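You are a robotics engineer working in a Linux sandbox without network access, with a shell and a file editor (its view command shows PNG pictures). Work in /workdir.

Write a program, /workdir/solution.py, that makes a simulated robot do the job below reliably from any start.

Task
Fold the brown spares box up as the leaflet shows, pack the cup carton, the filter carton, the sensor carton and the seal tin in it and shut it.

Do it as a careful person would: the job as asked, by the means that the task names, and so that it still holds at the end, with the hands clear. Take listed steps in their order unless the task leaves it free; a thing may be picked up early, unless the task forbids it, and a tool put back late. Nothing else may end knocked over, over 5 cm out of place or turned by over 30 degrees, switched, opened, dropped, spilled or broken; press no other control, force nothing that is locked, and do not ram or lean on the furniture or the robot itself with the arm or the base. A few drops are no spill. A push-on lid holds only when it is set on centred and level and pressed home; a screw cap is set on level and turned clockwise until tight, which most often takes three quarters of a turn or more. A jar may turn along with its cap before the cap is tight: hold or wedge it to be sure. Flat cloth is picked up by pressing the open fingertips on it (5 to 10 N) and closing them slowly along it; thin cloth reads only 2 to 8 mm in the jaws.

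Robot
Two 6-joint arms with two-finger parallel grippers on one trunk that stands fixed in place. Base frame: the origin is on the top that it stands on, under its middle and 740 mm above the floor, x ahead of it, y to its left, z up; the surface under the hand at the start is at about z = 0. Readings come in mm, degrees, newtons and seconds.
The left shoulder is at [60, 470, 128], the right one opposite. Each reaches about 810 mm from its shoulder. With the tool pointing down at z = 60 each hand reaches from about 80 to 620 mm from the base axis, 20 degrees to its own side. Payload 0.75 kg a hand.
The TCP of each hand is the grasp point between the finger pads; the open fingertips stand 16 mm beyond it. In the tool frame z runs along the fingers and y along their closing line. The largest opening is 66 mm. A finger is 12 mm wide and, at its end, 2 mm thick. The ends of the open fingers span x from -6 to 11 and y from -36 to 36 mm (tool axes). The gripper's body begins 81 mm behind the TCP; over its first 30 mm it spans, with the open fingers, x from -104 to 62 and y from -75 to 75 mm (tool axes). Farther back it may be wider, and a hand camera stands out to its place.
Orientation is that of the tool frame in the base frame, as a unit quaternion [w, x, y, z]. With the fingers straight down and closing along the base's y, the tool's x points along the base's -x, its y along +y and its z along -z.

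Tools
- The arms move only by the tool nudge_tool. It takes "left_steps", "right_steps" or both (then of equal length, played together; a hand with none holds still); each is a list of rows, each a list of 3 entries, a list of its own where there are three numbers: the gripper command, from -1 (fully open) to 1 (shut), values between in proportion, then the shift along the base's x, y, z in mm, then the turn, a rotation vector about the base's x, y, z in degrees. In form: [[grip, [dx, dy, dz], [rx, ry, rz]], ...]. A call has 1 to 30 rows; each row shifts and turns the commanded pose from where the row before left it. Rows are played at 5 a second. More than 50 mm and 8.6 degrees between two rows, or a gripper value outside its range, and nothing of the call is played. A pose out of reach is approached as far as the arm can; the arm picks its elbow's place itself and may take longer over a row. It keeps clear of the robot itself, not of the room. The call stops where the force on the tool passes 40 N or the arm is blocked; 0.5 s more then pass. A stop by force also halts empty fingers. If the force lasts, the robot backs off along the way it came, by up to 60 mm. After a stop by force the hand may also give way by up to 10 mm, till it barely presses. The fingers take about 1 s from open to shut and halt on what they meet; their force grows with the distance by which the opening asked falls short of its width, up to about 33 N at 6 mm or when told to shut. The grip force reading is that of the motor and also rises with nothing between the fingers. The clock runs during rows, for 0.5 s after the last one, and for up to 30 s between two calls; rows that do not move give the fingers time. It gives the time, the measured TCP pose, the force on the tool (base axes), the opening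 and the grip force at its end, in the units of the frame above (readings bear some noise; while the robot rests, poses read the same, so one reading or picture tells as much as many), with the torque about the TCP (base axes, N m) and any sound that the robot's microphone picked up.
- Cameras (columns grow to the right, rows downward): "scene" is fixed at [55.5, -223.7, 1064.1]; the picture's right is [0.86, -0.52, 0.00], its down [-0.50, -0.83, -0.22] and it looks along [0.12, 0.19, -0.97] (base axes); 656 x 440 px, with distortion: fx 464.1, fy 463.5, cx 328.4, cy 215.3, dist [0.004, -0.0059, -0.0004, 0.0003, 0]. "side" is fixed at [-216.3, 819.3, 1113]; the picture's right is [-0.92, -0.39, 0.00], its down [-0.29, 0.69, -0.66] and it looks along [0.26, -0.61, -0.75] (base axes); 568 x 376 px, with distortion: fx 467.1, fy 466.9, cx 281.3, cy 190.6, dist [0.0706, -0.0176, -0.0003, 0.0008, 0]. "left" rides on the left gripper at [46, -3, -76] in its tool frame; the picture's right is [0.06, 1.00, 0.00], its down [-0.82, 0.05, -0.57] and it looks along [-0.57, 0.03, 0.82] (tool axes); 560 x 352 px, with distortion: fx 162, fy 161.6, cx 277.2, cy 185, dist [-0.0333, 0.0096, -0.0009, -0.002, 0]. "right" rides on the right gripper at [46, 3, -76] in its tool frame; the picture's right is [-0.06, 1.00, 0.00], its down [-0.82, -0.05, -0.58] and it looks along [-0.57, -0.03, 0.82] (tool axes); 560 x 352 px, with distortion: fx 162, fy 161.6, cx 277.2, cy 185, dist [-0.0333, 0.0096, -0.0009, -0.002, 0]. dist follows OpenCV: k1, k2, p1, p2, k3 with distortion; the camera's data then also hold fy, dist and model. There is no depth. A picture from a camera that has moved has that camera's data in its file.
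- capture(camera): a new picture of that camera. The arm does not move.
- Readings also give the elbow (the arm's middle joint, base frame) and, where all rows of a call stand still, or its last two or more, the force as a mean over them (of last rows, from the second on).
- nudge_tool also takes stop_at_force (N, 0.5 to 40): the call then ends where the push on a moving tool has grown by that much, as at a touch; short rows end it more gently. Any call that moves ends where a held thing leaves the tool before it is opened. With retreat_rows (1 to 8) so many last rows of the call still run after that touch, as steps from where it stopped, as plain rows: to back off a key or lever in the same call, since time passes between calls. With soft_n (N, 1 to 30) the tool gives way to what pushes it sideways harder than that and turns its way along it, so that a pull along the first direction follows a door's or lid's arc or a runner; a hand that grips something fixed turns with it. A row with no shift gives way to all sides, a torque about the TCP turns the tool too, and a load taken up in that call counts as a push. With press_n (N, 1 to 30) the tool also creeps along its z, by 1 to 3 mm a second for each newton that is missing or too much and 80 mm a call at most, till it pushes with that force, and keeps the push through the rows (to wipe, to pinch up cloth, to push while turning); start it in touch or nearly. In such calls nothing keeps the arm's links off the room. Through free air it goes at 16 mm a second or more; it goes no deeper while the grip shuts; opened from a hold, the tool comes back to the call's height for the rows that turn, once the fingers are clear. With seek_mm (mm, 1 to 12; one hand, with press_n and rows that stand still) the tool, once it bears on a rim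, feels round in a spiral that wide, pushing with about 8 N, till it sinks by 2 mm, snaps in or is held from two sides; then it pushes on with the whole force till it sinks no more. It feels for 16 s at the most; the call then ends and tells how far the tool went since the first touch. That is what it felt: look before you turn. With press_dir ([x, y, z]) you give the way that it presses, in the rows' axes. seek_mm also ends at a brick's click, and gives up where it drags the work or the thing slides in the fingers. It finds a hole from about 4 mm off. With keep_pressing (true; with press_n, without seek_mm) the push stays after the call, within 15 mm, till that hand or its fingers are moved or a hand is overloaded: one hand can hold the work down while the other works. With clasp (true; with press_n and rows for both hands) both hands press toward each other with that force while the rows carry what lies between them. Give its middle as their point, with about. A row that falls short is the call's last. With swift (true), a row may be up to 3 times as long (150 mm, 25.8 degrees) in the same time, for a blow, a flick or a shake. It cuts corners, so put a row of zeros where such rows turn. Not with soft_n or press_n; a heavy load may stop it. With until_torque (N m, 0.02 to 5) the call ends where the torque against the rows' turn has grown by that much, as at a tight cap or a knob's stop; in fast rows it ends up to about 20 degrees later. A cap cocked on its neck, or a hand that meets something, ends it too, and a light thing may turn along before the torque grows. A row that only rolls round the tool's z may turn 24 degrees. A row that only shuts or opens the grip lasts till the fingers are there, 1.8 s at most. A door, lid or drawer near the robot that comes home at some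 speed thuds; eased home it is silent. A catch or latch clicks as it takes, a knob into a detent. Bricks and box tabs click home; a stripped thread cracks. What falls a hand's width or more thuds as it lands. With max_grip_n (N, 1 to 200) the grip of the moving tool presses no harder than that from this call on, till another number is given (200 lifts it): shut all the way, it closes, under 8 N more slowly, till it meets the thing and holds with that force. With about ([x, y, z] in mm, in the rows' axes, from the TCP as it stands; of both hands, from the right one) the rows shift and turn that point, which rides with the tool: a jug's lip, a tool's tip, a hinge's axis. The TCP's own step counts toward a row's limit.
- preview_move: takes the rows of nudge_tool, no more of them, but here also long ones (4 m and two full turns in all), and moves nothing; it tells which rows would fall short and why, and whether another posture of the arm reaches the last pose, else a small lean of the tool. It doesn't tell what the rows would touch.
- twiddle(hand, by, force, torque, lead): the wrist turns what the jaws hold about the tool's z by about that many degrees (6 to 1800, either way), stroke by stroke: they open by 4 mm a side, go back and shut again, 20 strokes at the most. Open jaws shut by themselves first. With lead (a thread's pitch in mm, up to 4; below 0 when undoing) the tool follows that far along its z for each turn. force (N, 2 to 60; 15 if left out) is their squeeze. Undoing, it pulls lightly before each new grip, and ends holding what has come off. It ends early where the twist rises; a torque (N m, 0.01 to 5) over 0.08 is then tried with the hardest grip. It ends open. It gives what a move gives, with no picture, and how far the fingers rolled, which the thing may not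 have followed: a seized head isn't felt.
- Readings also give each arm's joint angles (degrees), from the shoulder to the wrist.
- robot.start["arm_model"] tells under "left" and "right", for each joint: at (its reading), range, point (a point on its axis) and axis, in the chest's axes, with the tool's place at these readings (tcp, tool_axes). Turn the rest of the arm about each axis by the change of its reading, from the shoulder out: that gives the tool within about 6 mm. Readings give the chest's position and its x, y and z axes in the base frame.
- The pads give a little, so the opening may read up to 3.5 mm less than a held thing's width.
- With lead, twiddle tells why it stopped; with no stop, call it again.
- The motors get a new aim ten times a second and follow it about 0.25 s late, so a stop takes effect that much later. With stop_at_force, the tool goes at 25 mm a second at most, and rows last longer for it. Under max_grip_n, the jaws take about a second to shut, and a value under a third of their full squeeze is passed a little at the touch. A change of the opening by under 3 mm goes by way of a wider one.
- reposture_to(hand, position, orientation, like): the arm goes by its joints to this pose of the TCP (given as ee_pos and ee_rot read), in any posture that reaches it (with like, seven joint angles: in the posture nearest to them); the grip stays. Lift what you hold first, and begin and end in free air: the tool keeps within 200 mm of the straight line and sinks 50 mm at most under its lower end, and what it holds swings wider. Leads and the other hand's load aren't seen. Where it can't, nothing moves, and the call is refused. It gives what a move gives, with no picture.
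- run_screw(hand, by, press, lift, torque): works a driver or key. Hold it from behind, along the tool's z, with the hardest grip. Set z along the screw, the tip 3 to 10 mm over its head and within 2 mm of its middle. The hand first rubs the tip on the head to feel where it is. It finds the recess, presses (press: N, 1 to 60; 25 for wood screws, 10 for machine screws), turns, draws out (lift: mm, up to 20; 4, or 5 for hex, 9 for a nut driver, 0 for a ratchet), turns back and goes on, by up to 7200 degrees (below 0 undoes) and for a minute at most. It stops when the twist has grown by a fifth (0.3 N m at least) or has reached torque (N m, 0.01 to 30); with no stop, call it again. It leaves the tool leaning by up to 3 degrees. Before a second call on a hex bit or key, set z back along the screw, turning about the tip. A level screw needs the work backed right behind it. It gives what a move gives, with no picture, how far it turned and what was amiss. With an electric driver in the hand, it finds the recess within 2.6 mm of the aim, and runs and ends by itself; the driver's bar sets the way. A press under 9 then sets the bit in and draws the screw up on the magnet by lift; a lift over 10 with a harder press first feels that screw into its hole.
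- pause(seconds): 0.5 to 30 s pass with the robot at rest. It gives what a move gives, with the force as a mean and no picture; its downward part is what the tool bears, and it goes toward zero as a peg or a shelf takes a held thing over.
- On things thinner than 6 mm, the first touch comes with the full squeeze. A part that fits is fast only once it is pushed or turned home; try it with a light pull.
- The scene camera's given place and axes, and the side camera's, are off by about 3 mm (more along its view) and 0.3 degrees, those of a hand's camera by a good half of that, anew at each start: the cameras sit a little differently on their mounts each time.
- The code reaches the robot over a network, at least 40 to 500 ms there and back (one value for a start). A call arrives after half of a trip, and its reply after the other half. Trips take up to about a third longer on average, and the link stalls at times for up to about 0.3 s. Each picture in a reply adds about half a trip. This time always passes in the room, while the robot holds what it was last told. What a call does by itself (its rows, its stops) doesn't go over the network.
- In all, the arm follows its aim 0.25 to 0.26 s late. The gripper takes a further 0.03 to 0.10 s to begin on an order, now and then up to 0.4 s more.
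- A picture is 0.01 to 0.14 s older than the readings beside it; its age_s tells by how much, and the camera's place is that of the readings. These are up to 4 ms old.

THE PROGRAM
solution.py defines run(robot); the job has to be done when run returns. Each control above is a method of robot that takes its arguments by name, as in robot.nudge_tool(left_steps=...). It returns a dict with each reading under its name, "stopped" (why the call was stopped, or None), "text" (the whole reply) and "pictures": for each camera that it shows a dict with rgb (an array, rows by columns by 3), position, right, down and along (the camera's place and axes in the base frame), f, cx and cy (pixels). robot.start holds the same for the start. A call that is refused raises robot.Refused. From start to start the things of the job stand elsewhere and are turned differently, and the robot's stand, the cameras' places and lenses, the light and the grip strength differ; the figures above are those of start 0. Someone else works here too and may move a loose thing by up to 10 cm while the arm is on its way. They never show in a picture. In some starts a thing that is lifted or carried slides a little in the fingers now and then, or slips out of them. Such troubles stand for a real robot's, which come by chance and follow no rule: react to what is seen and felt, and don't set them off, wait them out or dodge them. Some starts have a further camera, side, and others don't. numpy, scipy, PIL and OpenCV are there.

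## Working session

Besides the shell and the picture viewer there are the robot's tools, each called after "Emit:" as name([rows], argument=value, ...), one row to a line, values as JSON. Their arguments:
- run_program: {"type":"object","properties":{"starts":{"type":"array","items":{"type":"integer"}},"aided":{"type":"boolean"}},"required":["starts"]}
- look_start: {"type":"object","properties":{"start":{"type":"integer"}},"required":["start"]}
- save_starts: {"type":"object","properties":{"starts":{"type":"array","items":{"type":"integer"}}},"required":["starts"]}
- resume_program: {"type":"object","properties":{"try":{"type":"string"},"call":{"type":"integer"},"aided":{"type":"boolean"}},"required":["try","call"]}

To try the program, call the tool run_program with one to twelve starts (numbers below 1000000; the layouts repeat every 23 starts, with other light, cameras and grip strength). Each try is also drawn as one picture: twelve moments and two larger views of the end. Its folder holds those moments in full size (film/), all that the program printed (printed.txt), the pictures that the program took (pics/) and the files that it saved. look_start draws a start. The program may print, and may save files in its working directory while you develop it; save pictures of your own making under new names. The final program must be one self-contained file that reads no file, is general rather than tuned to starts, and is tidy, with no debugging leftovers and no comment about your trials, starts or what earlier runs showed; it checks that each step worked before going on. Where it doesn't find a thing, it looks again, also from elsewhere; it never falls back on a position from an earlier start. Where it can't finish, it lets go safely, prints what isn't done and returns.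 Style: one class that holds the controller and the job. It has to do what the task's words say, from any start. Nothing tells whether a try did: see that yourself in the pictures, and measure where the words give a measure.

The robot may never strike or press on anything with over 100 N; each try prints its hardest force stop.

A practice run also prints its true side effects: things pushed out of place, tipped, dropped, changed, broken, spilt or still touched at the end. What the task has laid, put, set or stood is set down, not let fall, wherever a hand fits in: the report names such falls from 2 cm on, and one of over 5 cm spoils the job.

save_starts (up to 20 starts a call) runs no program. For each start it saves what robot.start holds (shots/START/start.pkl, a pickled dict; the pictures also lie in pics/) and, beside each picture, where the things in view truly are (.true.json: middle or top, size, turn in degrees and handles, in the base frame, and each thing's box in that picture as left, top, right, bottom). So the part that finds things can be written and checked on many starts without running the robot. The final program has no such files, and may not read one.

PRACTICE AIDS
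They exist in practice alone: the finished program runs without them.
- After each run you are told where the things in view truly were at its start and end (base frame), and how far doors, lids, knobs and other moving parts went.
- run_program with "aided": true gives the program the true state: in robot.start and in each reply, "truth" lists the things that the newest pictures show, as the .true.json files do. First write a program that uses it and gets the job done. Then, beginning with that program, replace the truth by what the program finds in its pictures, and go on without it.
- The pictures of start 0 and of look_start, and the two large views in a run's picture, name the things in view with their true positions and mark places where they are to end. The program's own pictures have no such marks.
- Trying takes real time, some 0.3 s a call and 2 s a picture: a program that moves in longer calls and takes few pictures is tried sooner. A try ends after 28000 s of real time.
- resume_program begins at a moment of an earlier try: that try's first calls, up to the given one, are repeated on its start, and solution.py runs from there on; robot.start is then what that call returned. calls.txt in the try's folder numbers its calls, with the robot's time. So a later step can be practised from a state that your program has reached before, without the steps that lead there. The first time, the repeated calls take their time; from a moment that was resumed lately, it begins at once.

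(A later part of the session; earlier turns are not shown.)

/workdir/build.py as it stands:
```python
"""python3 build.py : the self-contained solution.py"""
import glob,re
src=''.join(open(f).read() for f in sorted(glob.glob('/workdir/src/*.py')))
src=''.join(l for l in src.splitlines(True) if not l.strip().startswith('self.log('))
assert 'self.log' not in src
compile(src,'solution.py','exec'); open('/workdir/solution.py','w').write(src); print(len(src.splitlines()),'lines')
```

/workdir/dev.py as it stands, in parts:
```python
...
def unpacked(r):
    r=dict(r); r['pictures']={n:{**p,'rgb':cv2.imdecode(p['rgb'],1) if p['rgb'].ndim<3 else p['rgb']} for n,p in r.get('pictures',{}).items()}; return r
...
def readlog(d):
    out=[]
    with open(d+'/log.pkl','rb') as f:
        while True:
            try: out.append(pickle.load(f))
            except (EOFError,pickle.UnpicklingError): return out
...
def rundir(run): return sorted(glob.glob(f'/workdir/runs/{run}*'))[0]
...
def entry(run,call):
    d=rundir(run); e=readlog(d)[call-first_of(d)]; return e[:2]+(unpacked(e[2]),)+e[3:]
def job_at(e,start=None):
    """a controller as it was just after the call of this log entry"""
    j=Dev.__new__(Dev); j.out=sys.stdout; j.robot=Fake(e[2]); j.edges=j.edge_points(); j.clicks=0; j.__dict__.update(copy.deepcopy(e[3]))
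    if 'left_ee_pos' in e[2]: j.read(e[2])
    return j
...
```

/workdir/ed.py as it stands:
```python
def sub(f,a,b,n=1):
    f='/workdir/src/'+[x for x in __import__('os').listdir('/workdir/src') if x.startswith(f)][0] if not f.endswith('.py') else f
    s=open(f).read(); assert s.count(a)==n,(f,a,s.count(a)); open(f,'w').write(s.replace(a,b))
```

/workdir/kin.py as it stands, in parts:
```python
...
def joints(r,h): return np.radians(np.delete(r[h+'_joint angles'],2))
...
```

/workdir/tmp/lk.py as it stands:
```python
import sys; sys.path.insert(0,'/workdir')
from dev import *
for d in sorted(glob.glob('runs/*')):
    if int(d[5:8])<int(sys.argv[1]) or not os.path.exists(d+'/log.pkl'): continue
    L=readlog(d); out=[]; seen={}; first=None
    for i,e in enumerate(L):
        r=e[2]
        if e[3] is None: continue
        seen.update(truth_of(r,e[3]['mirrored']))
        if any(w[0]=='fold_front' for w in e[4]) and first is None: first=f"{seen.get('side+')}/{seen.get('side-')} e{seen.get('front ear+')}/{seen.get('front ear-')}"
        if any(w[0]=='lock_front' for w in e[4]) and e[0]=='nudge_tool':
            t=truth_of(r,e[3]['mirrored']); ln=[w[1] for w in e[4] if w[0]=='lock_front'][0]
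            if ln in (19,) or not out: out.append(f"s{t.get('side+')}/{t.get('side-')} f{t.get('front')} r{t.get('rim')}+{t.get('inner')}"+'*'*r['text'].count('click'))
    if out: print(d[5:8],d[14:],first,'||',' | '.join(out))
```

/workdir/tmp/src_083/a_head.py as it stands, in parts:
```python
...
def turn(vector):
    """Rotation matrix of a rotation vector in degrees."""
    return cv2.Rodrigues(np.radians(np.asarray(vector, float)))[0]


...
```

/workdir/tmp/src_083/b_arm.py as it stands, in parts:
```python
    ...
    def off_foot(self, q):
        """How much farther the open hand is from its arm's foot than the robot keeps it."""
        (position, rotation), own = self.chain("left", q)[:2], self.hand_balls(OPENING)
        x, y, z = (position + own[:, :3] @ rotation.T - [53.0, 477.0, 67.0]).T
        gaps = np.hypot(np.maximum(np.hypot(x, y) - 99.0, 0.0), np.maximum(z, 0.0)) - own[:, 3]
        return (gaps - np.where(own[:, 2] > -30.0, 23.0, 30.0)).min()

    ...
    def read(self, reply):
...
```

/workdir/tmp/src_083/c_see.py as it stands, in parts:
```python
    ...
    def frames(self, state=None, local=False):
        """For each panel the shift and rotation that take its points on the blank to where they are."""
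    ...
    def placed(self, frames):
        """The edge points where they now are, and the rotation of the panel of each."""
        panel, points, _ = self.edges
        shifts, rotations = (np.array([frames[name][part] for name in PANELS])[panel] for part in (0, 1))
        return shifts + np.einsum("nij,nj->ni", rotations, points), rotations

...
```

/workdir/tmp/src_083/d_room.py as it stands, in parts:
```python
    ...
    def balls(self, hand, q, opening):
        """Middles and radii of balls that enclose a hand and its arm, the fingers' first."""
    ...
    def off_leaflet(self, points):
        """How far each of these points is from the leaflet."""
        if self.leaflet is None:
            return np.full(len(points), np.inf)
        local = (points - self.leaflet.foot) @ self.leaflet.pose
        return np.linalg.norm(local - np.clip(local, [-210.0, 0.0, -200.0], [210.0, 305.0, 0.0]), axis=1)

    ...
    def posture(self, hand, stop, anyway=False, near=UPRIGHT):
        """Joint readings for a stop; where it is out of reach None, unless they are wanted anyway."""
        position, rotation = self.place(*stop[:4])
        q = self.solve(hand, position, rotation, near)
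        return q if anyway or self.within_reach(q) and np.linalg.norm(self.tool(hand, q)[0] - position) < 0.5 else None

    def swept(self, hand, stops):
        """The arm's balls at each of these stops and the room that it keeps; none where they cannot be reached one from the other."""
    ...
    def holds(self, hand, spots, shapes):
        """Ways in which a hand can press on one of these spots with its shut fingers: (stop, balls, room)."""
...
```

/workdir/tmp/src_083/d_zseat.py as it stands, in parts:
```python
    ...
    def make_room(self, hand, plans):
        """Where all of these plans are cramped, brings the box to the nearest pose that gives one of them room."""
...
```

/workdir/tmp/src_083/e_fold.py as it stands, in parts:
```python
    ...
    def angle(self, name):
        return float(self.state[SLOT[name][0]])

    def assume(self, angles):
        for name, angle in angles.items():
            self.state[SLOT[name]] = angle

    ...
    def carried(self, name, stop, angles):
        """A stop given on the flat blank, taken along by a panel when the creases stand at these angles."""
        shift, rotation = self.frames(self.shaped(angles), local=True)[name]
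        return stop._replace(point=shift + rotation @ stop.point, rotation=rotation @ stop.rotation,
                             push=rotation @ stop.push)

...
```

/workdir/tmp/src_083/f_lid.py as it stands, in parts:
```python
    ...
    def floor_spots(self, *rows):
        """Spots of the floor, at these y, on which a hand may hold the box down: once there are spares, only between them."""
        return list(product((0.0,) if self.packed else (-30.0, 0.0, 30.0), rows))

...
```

```bash
cd /workdir && grep -A22 "STEP 8" runs/083_start238/out.txt | cut -c1-150; python3 tmp/lk.py 083 | cut -c1-250 | grep 238; sed -n '/def find_leaflet/,/def colour_of/p' src/c_zfind.py; head -40 runs/083_start239/out.txt | cut -c1-170 | grep -v "look for"
```

```text
[164] STEP 8 fold_front t 365 box [212.4  93.   -1.6]
[167] choose right 9.0 (1, False) None
[171]   look r [ 1.9 -2.5  2.2] moved 1 cpu 0.1 dbox [3.4 0.1 0.2] 
[171] choose left 20.0 (-1,) None
[175]   look l [-0.1 -1.1 -2.2] moved 0 cpu 0.1 dbox [3.2 0.1 0.2] 
[185]   look r [ 6.8 -6.5  1.6] moved 10 cpu 0.3 dbox [ 4.  -0.3  0.1] fe+ 79/87
[192] STOP stopped in row 4 (right hand): the held thing left the tool; the commanded pose is now the measured one [('fold_front', 18), ('move', 4)]
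[208] choose left 19.0 (1, -15, 15) None
[212]   look l [-5.3  5.1  2.5] moved 9 cpu 0.1 dbox [2.8 1.7 0. ] rim 75/80 inner 105/100 fe+ 79/90 s- 85/90 fe- 81/90
[223]   look r [-0.7  5.1 -1.6] moved 3 cpu 0.1 dbox [2.7 0.7 0. ] rim 82/92 inner 97/87
[223]   done front 89/89 rim 82/92 inner 97/87
[223] STEP 9 raise_back t 473 box [213.7  90.7  -4. ]
[224] choose right 20.0 (1,) None
[229]   look r [ 0.1 -0.7 -0.1] moved 0 cpu 0.1 dbox [ 2.8  0.9 -0. ] rim 82/92 inner 97/87
[238]   look r [-4.5  0.2  1.6] moved 4 cpu 0.1 dbox [ 3.6 -0.1  0.4] rim 82/91 inner 97/88
[239] choose left 20.0 (-1,) None
[243]   look l [-1.3  0.6 -0.8] moved 1 cpu 0.1 dbox [ 3.5 -0.6  0.3] rim 82/91 be+ 77/80
[243] choose right 20.0 (1,) None
[247]   look r [-1.1 -0.1 -0.7] moved 1 cpu 0.2 dbox [ 3.8 -0.3  0.4] rim 82/91 inner 97/88 be+ 76/80
[264]   look l [-0.1  5.8  0.3] moved 3 cpu 0.8 dbox [3.6 1.1 0. ] rim 82/90 inner 97/89 be+ 76/86
[264]   done back 35/34 lid 16/17 flap 1/0
[264] STEP 10 square_back t 547 box [197.6  -2.9   3. ]
[264] choose left 8.0 (-1, 0) [ 30. -20.]
083 238 83.3/85.4 e80.9/81.7 || s90.4/90.5 f88.7 r97.1+61.7
    def find_leaflet(self, view):
        """Looks for the leaflet, a board that faces the blank and leans back by 30 degrees, by its rows of brown figures.
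        Notes it if the match is the best so far."""
        def match(places, yaw, grain):
            u, v = (grid.ravel() for grid in np.meshgrid(np.arange(-200.0, 201.0, grain), np.arange(0.0, 261.0, grain)))
            figure = np.any([(np.abs(np.abs(u) - x) < width / 2) & (np.abs(v - y) < height / 2) for x, y, width, height in FIGURES], 0)
            weights, pose = figure - figure.mean(), turn([0, 0, yaw]) @ turn([60, 0, 0])
            points = places[:, None] + np.stack([u, v], 1) @ pose[:, :2].T
            shares = self.sample(evidence, self.project(view, camera, points), 0.0) @ weights / np.abs(weights).sum()
            return Leaflet(shares.max(), places[shares.argmax()], yaw, pose)

        def around(middle, reach, grain):
            return np.array(list(product(*[np.arange(-reach, reach + 1.0, grain)] * 2, [0.0]))) + middle

        evidence = np.clip((view["brown"] - 0.09) / 0.05, -1.0, 1.0) * (view["light"] > 40.0) * ~self.silhouette(view, self.state)
        camera, blank = self.camera(view), self.box_pose()[0]
        places = around(blank, 360.0, 12.0)
        facing = {yaw: places[unit(places - blank) @ turn([0, 0, yaw])[:, 1] > 0.6] for yaw in range(-180, 180, 6)}
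        rough = sorted((match(facing[yaw], yaw, 25.0) for yaw in facing), key=lambda found: found.share)[-3:]
        best = max((match(around(found.foot, 18.0, 3.0), found.yaw + swing, 10.0) for found in rough for swing in range(-6, 7)),
                   key=lambda found: found.share)
        self.log("leaflet", round(best.share, 2), *best.foot[:2], best.yaw)
        if best.share > (self.leaflet.share if self.leaflet else 0.25):
            self.leaflet = best

    @staticmethod
    def colour_of(name, view):
[0] leaflet 0.44 375.0 103.0 -72
[0] leaflet 0.57 375.0 100.0 -74
[6] leaflet 0.58 380.897400852606 100.06154587557002 -73
[6] leaflet 0.64 389.897400852606 97.06154587557002 -75
[6] STEP 0 calibrate left t 12 box [191.9  85.1  11.1]
[18]   look moved 1 cpu 0.2 dbox [6.8 0.9 0.1] 
[18] STEP 1 calibrate right t 33 box [189.7  86.2  11.2]
[30]   look moved 1 cpu 0.2 dbox [4.4 1.6 0.2] 
[30] STEP 2 fold_side + t 55 box [190.4  85.   11.2]
[30] slide 19.0 [array([ 60. , 220. ,   4.5]), array([  40. , -150. ,    4.5])]
[45]   look r [ 2.7 -0.3  1.3] moved 4 cpu 0.2 dbox [ 4.4 -0.   0.3] 
[45] choose left 12.0 (1,) [  0. -60.]
[53]   look l [ 0.2  1.2 -0.5] moved 0 cpu 0.1 dbox [4.3 0.6 0.3] 
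[55]   peck [94.5 96.4  3.3] 4.0 65.5
[57]   peck [99.9 96.7  3. ] 3.3 56.2
[59]   peck [98.3 97.8  1.7] 3.3 58.7
[67]   look l [ 0.2  2.9 -0.3] moved 2 cpu 0.4 dbox [4.3 0.7 0.3] 
[67] choose left 20.0 (1, 25.0) None
[71]   look l [ 0.5  0.8 -0.9] moved 0 cpu 0.1 dbox [4.4 0.4 0.3] 
[82]   look l [ 2.2 -1.3  1.2] moved 3 cpu 0.3 dbox [ 5.6 -0.5  0.2] 
[82]   done s+ 86/84
[82] STEP 3 fold_side - t 160 box [199.6  92.5   5.2]
[82] choose left 14.0 (1,) None
[86]   look l [0.6 0.9 0.1] moved 0 cpu 0.1 dbox [ 5.3 -0.5  0.2] 
[88]   peck [-95.9  97.9   3.4] 4.0 65.6
[90]   peck [-99.8  98.1   0.9] 3.4 58.4
[98]   look l [ 1.8 -0.2  0.2] moved 1 cpu 0.3 dbox [3.9 0.1 0.4] 
[98] choose left 20.0 (1, 25.0) None
[102]   look l [-0.3  2.7 -3.3] moved 0 cpu 0.1 dbox [ 3.7 -0.   0.4] 
[113]   look l [-4.4 -3.1  1.3] moved 5 cpu 0.3 dbox [ 4.6  0.3 -0.1] be- -10/-6
[113]   done s- 83/84
[113] STEP 4 fold_ear back + t 216 box [202.6  92.3   3.9]
[113] choose left 20.0 (0.0, -1, 0.0) None
[117]   look l [-0.3 -0.9  0.9] moved 1 cpu 0.1 dbox [5.2 0.6 0. ] 
[123]   done be+ 79/81
[123] STEP 5 fold_ear back - t 245 box [203.2  92.6   4. ]
```

```bash
cd /workdir && python3 - <<'EOF'
import sys; sys.path.insert(0,'/workdir')
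from dev import *
L=readlog(rundir('083_start239'))
for i,e in enumerate(L[:70]):
    T=[t for t in e[2].get('truth',[]) if t['name']=='leaflet']
    if i<30 and not (i==0): continue
    s=''
    if e[3] and 'left_ee_pos' in e[2]:
        j=job_at((e[0],e[1],unpacked(e[2]),e[3]))
        for h in HANDS:
            b=j.balls(h,j.joints[h],j.width[h]); g=j.off_leaflet(b[0])-b[1]; s+=f' {h} {g.min():.0f}#{g.argmin()}'
        s+=f" card {j.off_leaflet(j.placed(j.frames())[0]).min():.0f}"
    print(i,e[0][:7],[w[0] for w in e[4]][1:4],[(t['centre'],t['yaw'],t.get('size')) for t in T],s)
print(j.leaflet)
EOF
```

```text
0 start [] [([470.0, 125.0, 133.0], -74.0, [420.0, 193.0, 265.0])] 
30 capture ['look', 'capture'] [([470.0, 125.0, 133.0], -74.0, [420.0, 193.0, 265.0])] 
31 nudge_t ['slide_blank', 'hold', 'travel'] [([470.0, 125.0, 133.0], -74.0, [420.0, 193.0, 265.0])]  left 150#0 right 297#3 card 47
32 nudge_t ['slide_blank', 'hold', 'move'] [([470.0, 125.0, 133.0], -74.0, [420.0, 193.0, 265.0])]  left 121#1 right 297#3 card 47
33 nudge_t ['slide_blank', 'hold', 'move'] []  left 121#13 right 297#3 card 47
34 nudge_t ['slide_blank', 'hold', 'travel'] []  left 121#13 right 183#10 card 47
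35 nudge_t ['slide_blank', 'hold', 'move'] []  left 121#13 right 149#10 card 47
36 nudge_t ['slide_blank', 'hold', 'move'] []  left 121#13 right 145#10 card 47
37 nudge_t ['slide_blank', 'move_both'] []  left 102#13 right 148#10 card 32
38 nudge_t ['slide_blank', 'move_both'] []  left 84#13 right 152#10 card 12
39 nudge_t ['slide_blank', 'let_go', 'move'] []  left 89#13 right 152#10 card 12
40 nudge_t ['slide_blank', 'let_go', 'move'] []  left 118#0 right 152#10 card 12
41 nudge_t ['slide_blank', 'let_go', 'move'] []  left 118#0 right 158#10 card 12
42 nudge_t ['slide_blank', 'let_go', 'move'] []  left 118#0 right 189#5 card 12
43 capture ['look', 'capture'] [] 
44 pause ['look', 'capture', 'wait'] []  left 118#0 right 190#5 card 12
45 capture ['look', 'capture'] [] 
46 nudge_t ['start_side', 'prepare', 'approach'] []  left 198#17 right 190#5 card 17
47 nudge_t ['start_side', 'prepare', 'approach'] []  left 199#17 right 146#13 card 17
48 nudge_t ['start_side', 'prepare', 'approach'] []  left 199#17 right 129#13 card 17
49 nudge_t ['start_side', 'prepare', 'approach'] []  left 199#17 right 126#13 card 17
50 nudge_t ['start_side', 'prepare', 'approach'] []  left 28#0 right 126#13 card 17
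51 capture ['start_side', 'prepare', 'approach'] [] 
52 pause ['start_side', 'prepare', 'approach'] []  left 27#0 right 126#13 card 17
53 capture ['start_side', 'prepare', 'approach'] [] 
54 nudge_t ['start_side', 'move'] []  left 11#0 right 126#13 card 17
55 nudge_t ['start_side', 'enter_slit', 'move'] []  left 8#0 right 126#13 card 17
56 nudge_t ['start_side', 'enter_slit', 'move'] []  left 9#0 right 126#13 card 17
57 nudge_t ['start_side', 'enter_slit', 'move'] []  left 10#0 right 126#13 card 17
58 nudge_t ['start_side', 'enter_slit', 'move'] []  left 13#0 right 126#13 card 17
59 nudge_t ['start_side', 'enter_slit', 'move'] []  left 9#0 right 126#13 card 17
60 nudge_t ['start_side', 'move'] []  left 19#1 right 126#13 card 17
61 nudge_t ['start_side', 'move'] []  left 56#0 right 126#13 card 17
62 pause ['start_side', 'wait'] []  left 57#0 right 126#13 card 17
63 nudge_t ['start_side', 'move'] []  left 87#0 right 126#13 card 17
64 capture ['start_side', 'look', 'capture'] [] 
65 capture ['start_side', 'look', 'capture'] [] 
66 pause ['start_side', 'look', 'capture'] []  left 87#0 right 126#13 card 17
67 capture ['start_side', 'look', 'capture'] [] 
68 nudge_t ['prepare', 'approach', 'travel'] [([473.0, 125.0, 133.0], -75.0, [420.0, 193.0, 265.0])]  left 42#3 right 126#13 card 17
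69 capture ['prepare', 'approach', 'look'] [([473.0, 125.0, 133.0], -75.0, [420.0, 193.0, 265.0])] 
Leaflet(share=np.float64(0.6374924896623074), foot=array([389.9,  97.1,   0. ]), yaw=-75, pose=array([[ 0.3,  0.5, -0.8],
       [-1. ,  0.1, -0.2],
       [ 0. ,  0.9,  0.5]]))
```

```bash
cd /workdir && python3 - <<'EOF'
import sys; sys.path.insert(0,'/workdir')
from dev import *
for d in sorted(glob.glob('runs/07[02]*')+glob.glob('runs/083*')):
    L=readlog(d); T=[t for e in L for t in e[2].get('truth',[]) if t['name']=='leaflet']
    m=L[8][3]['mirrored']; c=[list(map(float,l.split()[2:])) for l in open(d+'/out.txt') if ' leaflet ' in l[:14]]
    if not T: print(d[5:],'no truth',[x[0] for x in c]); continue
    t=T[0]; n=turn([0,0,t['yaw']])[:2,1]; foot=np.array(t['centre'][:2])-96*n
    if m: n=n*[1,-1]; foot=foot*[1,-1]
    print(d[5:],m,' | '.join(f"{s:.2f} {(np.array([x,y])-foot)@n:+4.0f} {(np.array([x,y])-foot)@[n[1],-n[0]]:+4.0f} {yaw-(t['yaw'] if not m else 180-t['yaw']):+3.0f}" for s,x,y,yaw in c))
EOF
```

```text
070_start189 True 0.61   -1   +0  -1 | 0.72   +8   -0  -1 | 0.61   +1   +1  -1 | 0.39   +1   -1  +0
070_start213 False 0.48  +12   -1  +1 | 0.62   +5   +5  +1 | 0.72   +6   -2  +0 | 0.63   +9   +4  +0
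070_start221 False 0.48   +9   +4  +0 | 0.48   +5   -4  +0 | 0.64   +3   -1  +0 | 0.37   +5   +3  -2
070_start222 True 0.67   -1   +2  +0 | 0.46   -1   +5  +0 | 0.67   -3   +5  +0 | 0.46   -3   +2  +0
070_start223 False 0.59   +8   +1  +1 | 0.21   -4   -2  -2 | 0.61   +4   +1  +1 | 0.23  +73  -32 +39
070_start224 False 0.69   -3   +5  +1 | 0.57   +1   +3  +0 | 0.65   +2   +2  +0 | 0.57   +7   +9  -1
070_start225 False 0.74   -0   +1  +0 | 0.73   -3   +2  +0 | 0.73   +1   -2  +0 | 0.54   +1   +1  +1
070_start226 True 0.64   -4   -6  +0 | 0.49   -1   -3  +0 | 0.64   -3   -2  +0 | 0.49   +0   +2  +0
070_start307 False 0.56   +2   -1  +1 | 0.41   +8   +2  +0 | 0.58   +4   -2  +1 | 0.56   +7   +1  +0
070_start309 False 0.49  +11   +2  +2 | 0.64   -4   -3  +0 | 0.69  +12   +4  +1 | 0.39  +18  +10  +1
070_start310 False 0.69   -4   -1  +0 | 0.55   +5   -3  +0 | 0.69  +10   +3  +1 | 0.42  +10   +3  +0
070_start316 False 0.72   +4   -3  +1 | 0.48   +7  +16  +1 | 0.68   +4   -0  +1 | 0.48   +9   +4  -1
072_start230 False 0.60   -2   -5  +2 | 0.69   -5   -8  +0 | 0.72   +3   -2  +1 | 0.36   +6   +1  +1
072_start231 False 0.71   +7   +2  +1 | 0.73   -5   -2  +0 | 0.71   +5   +1  +0 | 0.72   +7   +5  +0
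083_start232 True 0.51  -15   -2  +0 | 0.62   +0   -4  +1 | 0.52   -3   -4  +0 | 0.58   +3  -11  -1
083_start233 False 0.71   +1  -10  +1 | 0.59   -4   -2  +1 | 0.71   +7   -6  +1 | 0.57  +10   -5  +0
083_start234 False 0.42   +2   -2  +1 | 0.34   +2  +10  +0 | 0.64   +1   -5  +1 | 0.68   +1   -2  +0
083_start235 True 0.49   -2   -3  +0 | 0.73   -4   +4  +0 | 0.50   -1   +1  +1 | 0.67   +1   -3  +0
083_start236 False 0.63   +3   -4  +1 | 0.67   -0   -4  +0 | 0.62   +4   -3  +1 | 0.66   +7   +0  +0
083_start238 False 0.55   +6   -1  +1 | 0.59   +3   +2  +0 | 0.64   +2   -2  +1 | 0.40   +5   +7  -1
083_start239 False 0.44   -1   -5  +2 | 0.57   -2   -2  +0 | 0.58   +3   -1  +1 | 0.64  +11   +5  -1
083_start240 False 0.34   +1   -1  +1 | 0.35   -8   +1  +0 | 0.60   +4   +0  +1 | 0.61   +4   +0  +0
083_start241 False 0.73   -1   -0  +0 | 0.74   -1   -0  +0 | 0.73   +3   +4  +1 | 0.74   +3   +4  +0
083_start242 False 0.70   -3   -0  +1 | 0.54   +7   +4  +0 | 0.70   +3   -1  +1 | 0.49   +4   +8  +0
083_start243 False 0.46   +4   -2  +1 | 0.54   -2   -4  +0 | 0.59   +2   -8  +0 | 0.38   -1   +6  +2
083_start253 False 0.54   -1   -4  +1 | 0.50   +2   +2  +2 | 0.63   +2   +0  +2 | 0.62   +5   +0  +0
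```

```bash
cd /workdir && grep -A42 "TROUBLE" runs/083_start233/out.txt | grep -v "look for" | cut -c1-150; python3 - <<'EOF'
import sys; sys.path.insert(0,'/workdir')
from dev import *
e=entry('083_start233',318); j=job_at(e); print(j.state[SLOT['box']], {k:round(j.angle(k)) for k in ('back','lid','wing-','flap')}, [w for w in e[4]])
L=readlog(rundir('083_start233'))
e=entry('083_start233',319); j=job_at(e); print(j.state[SLOT['box']], {k:round(j.angle(k)) for k in ('back','lid','wing-','flap')}, [w for w in e[4]])
name,s='wing-',-1.0; self=j
def pressing(closing, tilt):
    def at(angle, extra=0.0, back=0.0):
        half = np.radians(90.0 - angle / 2)
        inward, across = np.array([-s * np.cos(half), 0.0, np.sin(half)]), np.array([s * np.sin(half), 0.0, np.cos(half)])
        rotation = aim(np.sin(np.radians(tilt)) * inward - [0.0, np.cos(np.radians(tilt)), 0.0], closing * across)
        reach = 30.0 - 6.0 * np.cos(np.radians(tilt)) * np.cos(half)
        point = np.array([92.0 * s, 208.0, 1.5]) + inward * (27.0 * np.cos(half) - 4.0) - back * rotation[:, 2]
        return self.carried("lid", Stop(point, rotation, 0, min(2 * reach * np.sin(half) + 3.0 + extra, OPENING)), {})
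    now = self.angle(name)
    return ([at(now, 16.0, 48.0), at(now, 16.0)] + [at(angle) for angle in np.linspace(now, 168, 8)]
            + [at(130, 4.0), at(100, 14.0), at(100, 14.0, 46.0)])
b=j.state[SLOT['box']].copy()
for dy in (-8,-5,-2.5,0,2.5,5,8):
    j.assume({'box':b+[0,0,dy]}); print(dy,[round(max(j.swept('left',pressing(c,t))[1],-99)) for c in (1,-1) for t in (33,42,25,50)], len(j.holds('right',j.floor_spots(0.,25.),[{}])))
j.assume({'box':b})
for c in (1,-1):
  for st in pressing(c,33)[::3]+pressing(c,42)[::3]: q=j.posture('left',st,True); print(np.degrees(q).round(), round(j.off_foot(q)))
EOF
```

```text
[318] TROUBLE the left hand has no room for its work
[324]   look moved 1 cpu 0.5 dbox [ 1.7  1.3 -0.6] flap 1/-10 be+ 77/87 w- 75/83
[326] make_room [203.7  -4.7  -6.6] (np.float64(70.00046205844669), array([203.7,  -4.7,  -1.6]))
[327] choose right 20.0 (1,) None
[331]   look r [-0.9  0.7 -0.6] moved 1 cpu 0.2 dbox [ 1.7  0.6 -0.7] flap 1/-10 be+ 77/87
[340]   look r [-0.3  4.   1.2] moved 4 cpu 0.2 dbox [ 1.   0.7 -0.4] flap 1/-10 be+ 77/87
[340] choose left 20.0 (1, 33) [-30.   0.]
[349]   look l [ 1.4  1.8 -1.1] moved 1 cpu 0.2 dbox [ 1.7  0.3 -0.4] flap 1/-10 be+ 77/87 w- 77/83
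[351] STOP stopped in row 16 (left hand): the held thing left the tool; the commanded pose is now the measured one [('fold_wing', 30), ('move', 4)]
[352] STOP stopped in row 1 (left hand): the held thing left the tool; the commanded pose is now the measured one [('fold_wing', 30), ('move', 4)]
[359]   look l [-0.9  2.   0.4] moved 1 cpu 0.5 dbox [ 2.1  0.5 -0.4] flap 1/-10 be+ 77/87
[359]   done back 35/34 lid 21/nan w- 95/96
[359] STEP 12 fold_wing + t 739 box [203.1 -10.5  -1.4]
[359] make_room [203.1 -10.5  -1.4] (np.float64(16.120277021880682), array([179.1, -10.5,  13.6]))
[361] choose right 20.0 (1,) None
[368]   look r [-1.7 -0.3  0.5] moved 1 cpu 0.2 dbox [ 2.4  1.  -0.3] flap 0/-10 be+ 76/87
[377]   look r [1.6 3.1 1.5] moved 5 cpu 0.2 dbox [2.2 0.6 0.1] flap 0/-10 be+ 76/87
[377] choose left 19.0 (-1, 28) [-30.   0.]
[385]   look l [-2.1 -1.5  0.1] moved 1 cpu 0.2 dbox [1.9 1.2 0.1] flap 0/-10 be+ 76/87
[391] choose left 18.0 (1, 33) None
[395]   look l [ 0.4  1.1 -0.3] moved 1 cpu 0.2 dbox [ 1.4  1.1 -0.1] flap 0/-10 be+ 76/86
[397] STOP stopped in row 16 (left hand): the held thing left the tool; the commanded pose is now the measured one [('fold_wing', 30), ('move', 4)]
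[404]   look l [ 2.4 -0.1  1.1] moved 2 cpu 0.4 dbox [ 1.6  1.1 -0.7] flap 0/-10 be+ 76/86
[404]   done back 32/30 lid 18/nan w+ 97/97
[404] STEP 13 fold_flap t 840 box [178.6 -14.9  12.3]
[406] choose right 20.0 (1,) None
[413]   look r [ 1.3  0.5 -0.6] moved 1 cpu 0.2 dbox [ 1.6  1.3 -0.5] flap -0/-10 be+ 76/86
[422]   look r [-0.6  4.8  1.5] moved 4 cpu 0.2 dbox [ 2.5  1.  -0.1] flap -0/-10 be+ 76/86
[422] choose left 20.0 (1, 40) [-30.  10.]
[430]   look l [ 0.2 -5.6  2.3] moved 2 cpu 0.2 dbox [ 2.4  1.9 -0. ] flap -0/-10 be+ 76/86
[439]   look l [-0.3  2.1 -0.6] moved 2 cpu 0.5 dbox [1.5 1.1 0.4] fe+ 86/90 be+ 76/85
[204.8  -2.7  -7.1] {'back': 36, 'lid': 24, 'wing-': 82, 'flap': 1} [('fold_wing', 28), ('prepare', 2), ('approach', 4), ('make_room', 18), ('bring_box', 7), ('look', 4), ('capture', 3)]
[203.8  -5.8  -6.8] {'back': 35, 'lid': 23, 'wing-': 82, 'flap': 1} [('back_off', 11), ('reposture', 5)]
-8 [-99, -99, -99, -99, -99, -99, -99, -99] 324
-5 [-99, -99, -99, -99, -99, -99, -99, -99] 324
-2.5 [-99, -99, -99, -99, -99, -99, -99, -99] 324
0 [-99, -99, -99, -99, -99, -99, -99, -99] 324
2.5 [71, 46, -99, 24, -99, -99, -99, -99] 324
5 [71, 46, -99, 24, 37, -99, -99, -99] 324
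8 [71, 46, 93, 24, 42, -99, 71, -99] 324
[ 89. -43. 162. -84.  12. -62.] 14
[  87.  -25.  158. -122.   16.  -18.] 39
[ 94. -23. 152. -85.  26. -35.] 81
[ 96. -20. 146. -64.  35. -37.] 91
[ 96. -39. 159. -77.  22. -57.] 36
[ 101.  -37.  168. -116.   32.  -23.] -3
[  95.  -20.  161. -130.   35.   -4.] 40
[101. -17. 154. -98.  40. -16.] 75
[103. -14. 146. -75.  46. -21.] 88
[ 108.  -33.  164. -100.   39.  -26.] 24
[ 87. -43. 161. -78.  11. 111.] 72
[ 86. -26. 157.  60. -18. -21.] 90
[ 92. -23. 152.  97. -28. -38.] 87
[ 94. -20. 146. -63.  34. 141.] 94
[ 94. -40. 158. -74.  21. 118.] 73
[ 99. -39. 167.  65. -32. -26.] 53
[ 93. -21. 161.  50. -36.  -5.] 72
[100. -19. 154.  83. -42. -18.] 81
[102. -16. 146. 105. -48. -23.] 89
[106. -35. 163.  81. -41. -29.] 55
```

```bash
cd /workdir && cat > tmp/e.py <<'EOF'
from ed import sub
sub('d_r','''        if spots:
            self.make_room(''','''        for _ in range(2 if spots else 0):
            self.make_room(''')
EOF
python3 -c "import sys; sys.path.insert(0,'.'); exec(open('tmp/e.py').read())" && python3 build.py && head -20 chk.py; python3 -m pyflakes solution.py 2>&1 | head; grep -n "#" solution.py | grep -v -- "-----" | cut -c1-170; awk '{ if (length($0)>m) m=length($0) } END {print m}' solution.py; grep -n "print(\|open(" solution.py | cut -c1-150
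```

```text
1852 lines
"""runs solution.py on the mock robot for a few calls, with logging"""
import os,sys,runpy; sys.path.insert(0,'/workdir')
from mock import Mock,shot
os.makedirs('/workdir/tmp/chk',exist_ok=True); os.chdir('/workdir/tmp/chk'); open('out.txt','w')
g=runpy.run_path('/workdir/solution.py'); m=Mock(shot(10)); m.mock=False
D=g['Dev']; D.look=lambda s,*a,**k:0.; D.fit=lambda s,*a:0; D.mismatch=lambda s,*a:0.; D.check_grip=lambda s,*a:0
o=m.nudge_tool
def n(**k):
    if m.n>40: raise SystemExit('ok')
    return o(**k)
m.nudge_tool=n; g['run'](m)
python3.13: No module named pyflakes
32:# Balls (x, y, z, radius) in the tool frame that enclose a finger, from its inner face, and the rest of the hand.
43:# The figures on either half of the leaflet: distance from its middle line and from its foot, width, height.
45:# How the front stands when it is let go before its tabs have locked.
50:# stage of the work: (best pose of the box, the yaws that it may have)
53:# name: (parent, first end of the crease, second end, the rest of the outline), all on the flat blank.
54:# Going from the first end to the second, the panel lies to the left, so a positive turn lifts it.
74:# Layout of the estimated state. An arm: joint offsets, shift and turn of its foot, sag of three
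75:# joints, shift and turn of its camera. A fixed camera: shift and turn. The box: x, y, yaw. (mm, degrees)
159
795:    def footprint(size, margin=0.0):
805:        return (self.footprint(spare.size) @ turn([0, 0, spare.yaw])[:2, :2].T + spare.middle - origin[:2]) @ yaw[:2, :2]
816:            solids = [(weight, np.array([[*corner, TRAY + z] for corner in self.footprint(size, margin) for z in (bottom, size[2])]))
1816:                print(f"Trying again to {what}: {trouble}.")
1844:            print(f"Stopped, because {trouble}. Not done: {'; '.join(step[0] for step in undone)}.")
1848:            print(f"The hands could not be taken clear: {trouble}.")
```

```bash
cd /workdir && cp solution.py tmp/solution_084.py && mkdir -p tmp/src_084 && cp src/*.py tmp/src_084/
```

```text
(no output)
```

Emit:
run_program(starts=[250,251,252,254,255,256,257,258,259,260,261,276])

```text
start 250: the program ran to its end; ended at 1057 s after 559 calls; force stops 0; side effects: none; picture: runs/084_start250/film.png
truly, at the start (base frame, mm): brown spares box middle [135.0, 146.0, 2.0], turned -3.0 degrees; cup carton middle [259.0, -284.0, 15.0], turned -176.0 degrees; brown spares box inside top [135.0, 148.0, 3.0], turned -3.0 degrees; filter carton middle [172.0, -286.0, 14.0], turned 175.0 degrees; sensor carton middle [258.0, -199.0, 14.0], turned 177.0 degrees; seal tin middle [171.0, -199.0, 14.0], turned -180.0 degrees; brown spares box right front ear middle [250.0, 43.0, 2.0], turned to -0.0 degrees (shut 90.0, open 0.0); brown spares box right side middle [255.0, 141.0, 2.0], turned to 0.0 degrees (shut 90.0, open 0.0); brown spares box inner wall middle [128.0, -3.0, 2.0], turned to 0.0 degrees (shut 90.0, open 0.0); brown spares box wall top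 middle [129.0, 23.0, 2.0], turned to -0.0 degrees (shut 90.0, open 0.0); brown spares box front wall middle [130.0, 51.0, 2.0], turned to -0.0 degrees (shut 90.0, open 0.0); leaflet middle [494.0, 149.0, 133.0], turned -99.0 degrees; brown spares box right back ear middle [260.0, 236.0, 2.0], turned to 0.0 degrees (shut 90.0, open 0.0); spares tray middle [216.0, -241.0, 6.0], turned -180.0 degrees; brown spares box back wall middle [139.0, 242.0, 2.0], turned to -0.0 degrees (shut 90.0, open 0.0); brown spares box left front ear middle [10.0, 55.0, 2.0], turned to -0.0 degrees (shut 90.0, open 0.0)
truly, at the end (base frame, mm): brown spares box middle [188.0, -6.0, 2.0], turned 3.0 degrees; brown spares box inside top [188.0, -4.0, 3.0], turned 3.0 degrees; leaflet middle [494.0, 149.0, 133.0], turned -99.0 degrees; spares tray middle [216.0, -241.0, 6.0], turned -180.0 degrees; brown spares box wall top middle [192.0, -75.0, 50.0], turned to 80.0 degrees (shut 90.0, open 0.0); brown spares box front wall middle [192.0, -78.0, 26.0], turned to 89.5 degrees (shut 90.0, open 0.0); brown spares box inner wall middle [191.0, -71.0, 27.0], turned to 99.0 degrees (shut 90.0, open 0.0); brown spares box back wall middle [184.0, 66.0, 26.0], turned to 87.4 degrees (shut 90.0, open 0.0); brown spares box lid flap middle [191.0, -66.0, 28.0], turned to 86.3 degrees (shut 90.0, open 0.0)
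truly, parts that move: brown spares box right front ear turns from 90 (shut) to 0 (open) degrees: -0 at the start, -20.8 to 136.8 on the way, 89.6 at the end; brown spares box right side turns from 90 (shut) to 0 (open) degrees: 0 at the start, -0.1 to 143.6 on the way, 90.3 at the end; brown spares box inner wall turns from 90 (shut) to 0 (open) degrees: 0 at the start, 0 to 109.4 on the way, 99 at the end; brown spares box wall top turns from 90 (shut) to 0 (open) degrees: -0 at the start, -0.1 to 98.5 on the way, 80 at the end; brown spares box front wall turns from 90 (shut) to 0 (open) degrees: -0 at the start, -0 to 90.7 on the way, 89.5 at the end; brown spares box right back ear turns from 90 (shut) to 0 (open) degrees: 0 at the start, -20.8 to 136.8 on the way, 90 at the end; brown spares box back wall turns from 90 (shut) to 0 (open) degrees: -0 at the start, -1.2 to 90.5 on the way, 87.4 at the end; brown spares box left front ear turns from 90 (shut) to 0 (open) degrees: -0 at the start, -19.5 to 137.5 on the way, 89.6 at the end

start 251: the program ran to its end; ended at 1007 s after 552 calls; force stops 0; side effects: none; picture: runs/084_start251/film.png
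truly, at the start (base frame, mm): brown spares box middle [205.0, 77.0, 2.0], turned -1.0 degrees; cup carton middle [273.0, -243.0, 15.0], turned -143.0 degrees; brown spares box inside top [205.0, 78.0, 3.0], turned -1.0 degrees; filter carton middle [200.0, -291.0, 14.0], turned -152.0 degrees; sensor carton middle [227.0, -172.0, 14.0], turned -150.0 degrees; seal tin middle [153.0, -218.0, 14.0], turned -147.0 degrees; brown spares box right front ear middle [324.0, -22.0, 2.0], turned to -0.0 degrees (shut 90.0, open 0.0); brown spares box front wall middle [203.0, -19.0, 2.0], turned to -0.0 degrees (shut 90.0, open 0.0); brown spares box right side middle [326.0, 75.0, 2.0], turned to 0.0 degrees (shut 90.0, open 0.0); brown spares box wall top middle [203.0, -46.0, 2.0], turned to -0.0 degrees (shut 90.0, open 0.0); brown spares box inner wall middle [203.0, -73.0, 2.0], turned to 0.0 degrees (shut 90.0, open 0.0); brown spares box right back ear middle [327.0, 170.0, 2.0], turned to 0.0 degrees (shut 90.0, open 0.0); leaflet middle [488.0, 150.0, 133.0], turned -77.0 degrees; brown spares box back wall middle [206.0, 172.0, 2.0], turned to -0.0 degrees (shut 90.0, open 0.0); brown spares box left front ear middle [83.0, -19.0, 2.0], turned to -0.0 degrees (shut 90.0, open 0.0); brown spares box left side middle [84.0, 78.0, 2.0], turned to 0.0 degrees (shut 90.0, open 0.0)
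truly, at the end (base frame, mm): brown spares box middle [188.0, -13.0, 2.0], turned 4.0 degrees; brown spares box inside top [188.0, -11.0, 3.0], turned 4.0 degrees; leaflet middle [488.0, 150.0, 133.0], turned -77.0 degrees; spares tray middle [213.0, -231.0, 6.0], turned -147.0 degrees; brown spares box wall top middle [192.0, -81.0, 50.0], turned to 80.2 degrees (shut 90.0, open 0.0); brown spares box right back ear middle [253.0, 60.0, 26.0], turned to 89.4 degrees (shut 90.0, open 0.0); brown spares box front wall middle [193.0, -85.0, 26.0], turned to 89.5 degrees (shut 90.0, open 0.0); brown spares box inner wall middle [192.0, -78.0, 27.0], turned to 98.8 degrees (shut 90.0, open 0.0); brown spares box lid flap middle [192.0, -73.0, 27.0], turned to 86.0 degrees (shut 90.0, open 0.0); brown spares box back wall middle [183.0, 60.0, 26.0], turned to 87.5 degrees (shut 90.0, open 0.0)
truly, parts that move: brown spares box right front ear turns from 90 (shut) to 0 (open) degrees: -0 at the start, -18.4 to 137.6 on the way, 89.6 at the end; brown spares box front wall turns from 90 (shut) to 0 (open) degrees: -0 at the start, -0.9 to 90.7 on the way, 89.5 at the end; brown spares box right side turns from 90 (shut) to 0 (open) degrees: 0 at the start, -0.1 to 142.7 on the way, 89.7 at the end; brown spares box wall top turns from 90 (shut) to 0 (open) degrees: -0 at the start, -0.2 to 98 on the way, 80.2 at the end; brown spares box inner wall turns from 90 (shut) to 0 (open) degrees: 0 at the start, -0.1 to 109.2 on the way, 98.8 at the end; brown spares box right back ear turns from 90 (shut) to 0 (open) degrees: 0 at the start, -18.4 to 137.6 on the way, 89.4 at the end; brown spares box back wall turns from 90 (shut) to 0 (open) degrees: -0 at the start, -1.1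 to 90.6 on the way, 87.5 at the end; brown spares box left front ear turns from 90 (shut) to 0 (open) degrees: -0 at the start, -19.9 to 137.3 on the way, 89.9 at the end

start 252: the program ran to its end; ended at 1175 s after 563 calls; force stops 0; side effects: none; picture: runs/084_start252/film.png
truly, at the start (base frame, mm): brown spares box middle [174.0, 99.0, 2.0], turned -21.0 degrees; cup carton middle [139.0, -197.0, 15.0], turned 27.0 degrees; brown spares box inside top [175.0, 101.0, 3.0], turned -21.0 degrees; filter carton middle [219.0, -163.0, 14.0], turned 18.0 degrees; sensor carton middle [171.0, -276.0, 14.0], turned 20.0 degrees; seal tin middle [252.0, -243.0, 14.0], turned 23.0 degrees; brown spares box right side middle [287.0, 56.0, 2.0], turned to 0.0 degrees (shut 90.0, open 0.0); brown spares box right front ear middle [252.0, -35.0, 2.0], turned to -0.0 degrees (shut 90.0, open 0.0); brown spares box right back ear middle [320.0, 145.0, 2.0], turned to 0.0 degrees (shut 90.0, open 0.0); brown spares box front wall middle [140.0, 10.0, 2.0], turned to -0.0 degrees (shut 90.0, open 0.0); leaflet middle [490.0, 124.0, 133.0], turned -85.0 degrees; brown spares box wall top middle [130.0, -16.0, 2.0], turned to -0.0 degrees (shut 90.0, open 0.0); brown spares box inner wall middle [121.0, -41.0, 2.0], turned to 0.0 degrees (shut 90.0, open 0.0); brown spares box back wall middle [208.0, 189.0, 2.0], turned to -0.0 degrees (shut 90.0, open 0.0); brown spares box right lid wing middle [344.0, 237.0, 2.0], turned to 0.0 degrees (shut 90.0, open 0.0); spares tray middle [195.0, -220.0, 6.0], turned 23.0 degrees
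truly, at the end (base frame, mm): brown spares box middle [195.0, 5.0, 2.0], turned 3.0 degrees; brown spares box inside top [195.0, 6.0, 3.0], turned 3.0 degrees; leaflet middle [490.0, 124.0, 133.0], turned -85.0 degrees; spares tray middle [195.0, -222.0, 6.0], turned 23.0 degrees; brown spares box right back ear middle [261.0, 77.0, 26.0], turned to 89.4 degrees (shut 90.0, open 0.0); brown spares box wall top middle [198.0, -64.0, 50.0], turned to 85.7 degrees (shut 90.0, open 0.0); brown spares box back wall middle [191.0, 77.0, 26.0], turned to 87.4 degrees (shut 90.0, open 0.0); brown spares box front wall middle [199.0, -67.0, 26.0], turned to 89.4 degrees (shut 90.0, open 0.0); brown spares box right lid wing middle [283.0, 14.0, 31.0], turned to 99.4 degrees (shut 90.0, open 0.0); brown spares box inner wall middle [198.0, -60.0, 26.0], turned to 93.4 degrees (shut 90.0, open 0.0); brown spares box lid flap middle [198.0, -56.0, 29.0], turned to 86.6 degrees (shut 90.0, open 0.0); brown spares box right side middle [291.0, 10.0, 26.0], turned to 89.5 degrees (shut 90.0, open 0.0)
truly, parts that move: brown spares box right side turns from 90 (shut) to 0 (open) degrees: 0 at the start, 0 to 142.4 on the way, 89.5 at the end; brown spares box right front ear turns from 90 (shut) to 0 (open) degrees: -0 at the start, -17.7 to 136.5 on the way, 89.6 at the end; brown spares box right back ear turns from 90 (shut) to 0 (open) degrees: 0 at the start, -17.7 to 137.6 on the way, 89.4 at the end; brown spares box front wall turns from 90 (shut) to 0 (open) degrees: -0 at the start, -0 to 90.9 on the way, 89.4 at the end; brown spares box wall top turns from 90 (shut) to 0 (open) degrees: -0 at the start, -0.2 to 98.5 on the way, 85.7 at the end; brown spares box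 inner wall turns from 90 (shut) to 0 (open) degrees: 0 at the start, 0 to 108.9 on the way, 93.4 at the end; brown spares box back wall turns from 90 (shut) to 0 (open) degrees: -0 at the start, -1.8 to 90.5 on the way, 87.4 at the end; brown spares box right lid wing turns from 90 (shut) to 0 (open) degrees: 0 at the start, -0.3 to 166.6 on the way, 99.4 at the end

start 254: the program ran to its end; ended at 1162 s after 607 calls; force stops 0; side effects: none; picture: runs/084_start254/film.png
truly, at the start (base frame, mm): brown spares box middle [163.0, 87.0, 2.0], turned 0.0 degrees; cup carton middle [127.0, -287.0, 15.0], turned -174.0 degrees; brown spares box inside top [163.0, 88.0, 3.0], turned 0.0 degrees; filter carton middle [40.0, -291.0, 14.0], turned 177.0 degrees; sensor carton middle [124.0, -202.0, 14.0], turned 179.0 degrees; seal tin middle [37.0, -204.0, 14.0], turned -178.0 degrees; brown spares box right lid wing middle [273.0, 276.0, 2.0], turned to 0.0 degrees (shut 90.0, open 0.0); brown spares box lid flap middle [163.0, 359.0, 2.0], turned to 0.0 degrees (shut 90.0, open 0.0); brown spares box lid middle [163.0, 273.0, 2.0], turned to 0.0 degrees (shut 90.0, open 0.0); spares tray middle [82.0, -246.0, 6.0], turned -178.0 degrees; brown spares box right back ear middle [284.0, 182.0, 2.0], turned to 0.0 degrees (shut 90.0, open 0.0); leaflet middle [471.0, 79.0, 133.0], turned -73.0 degrees
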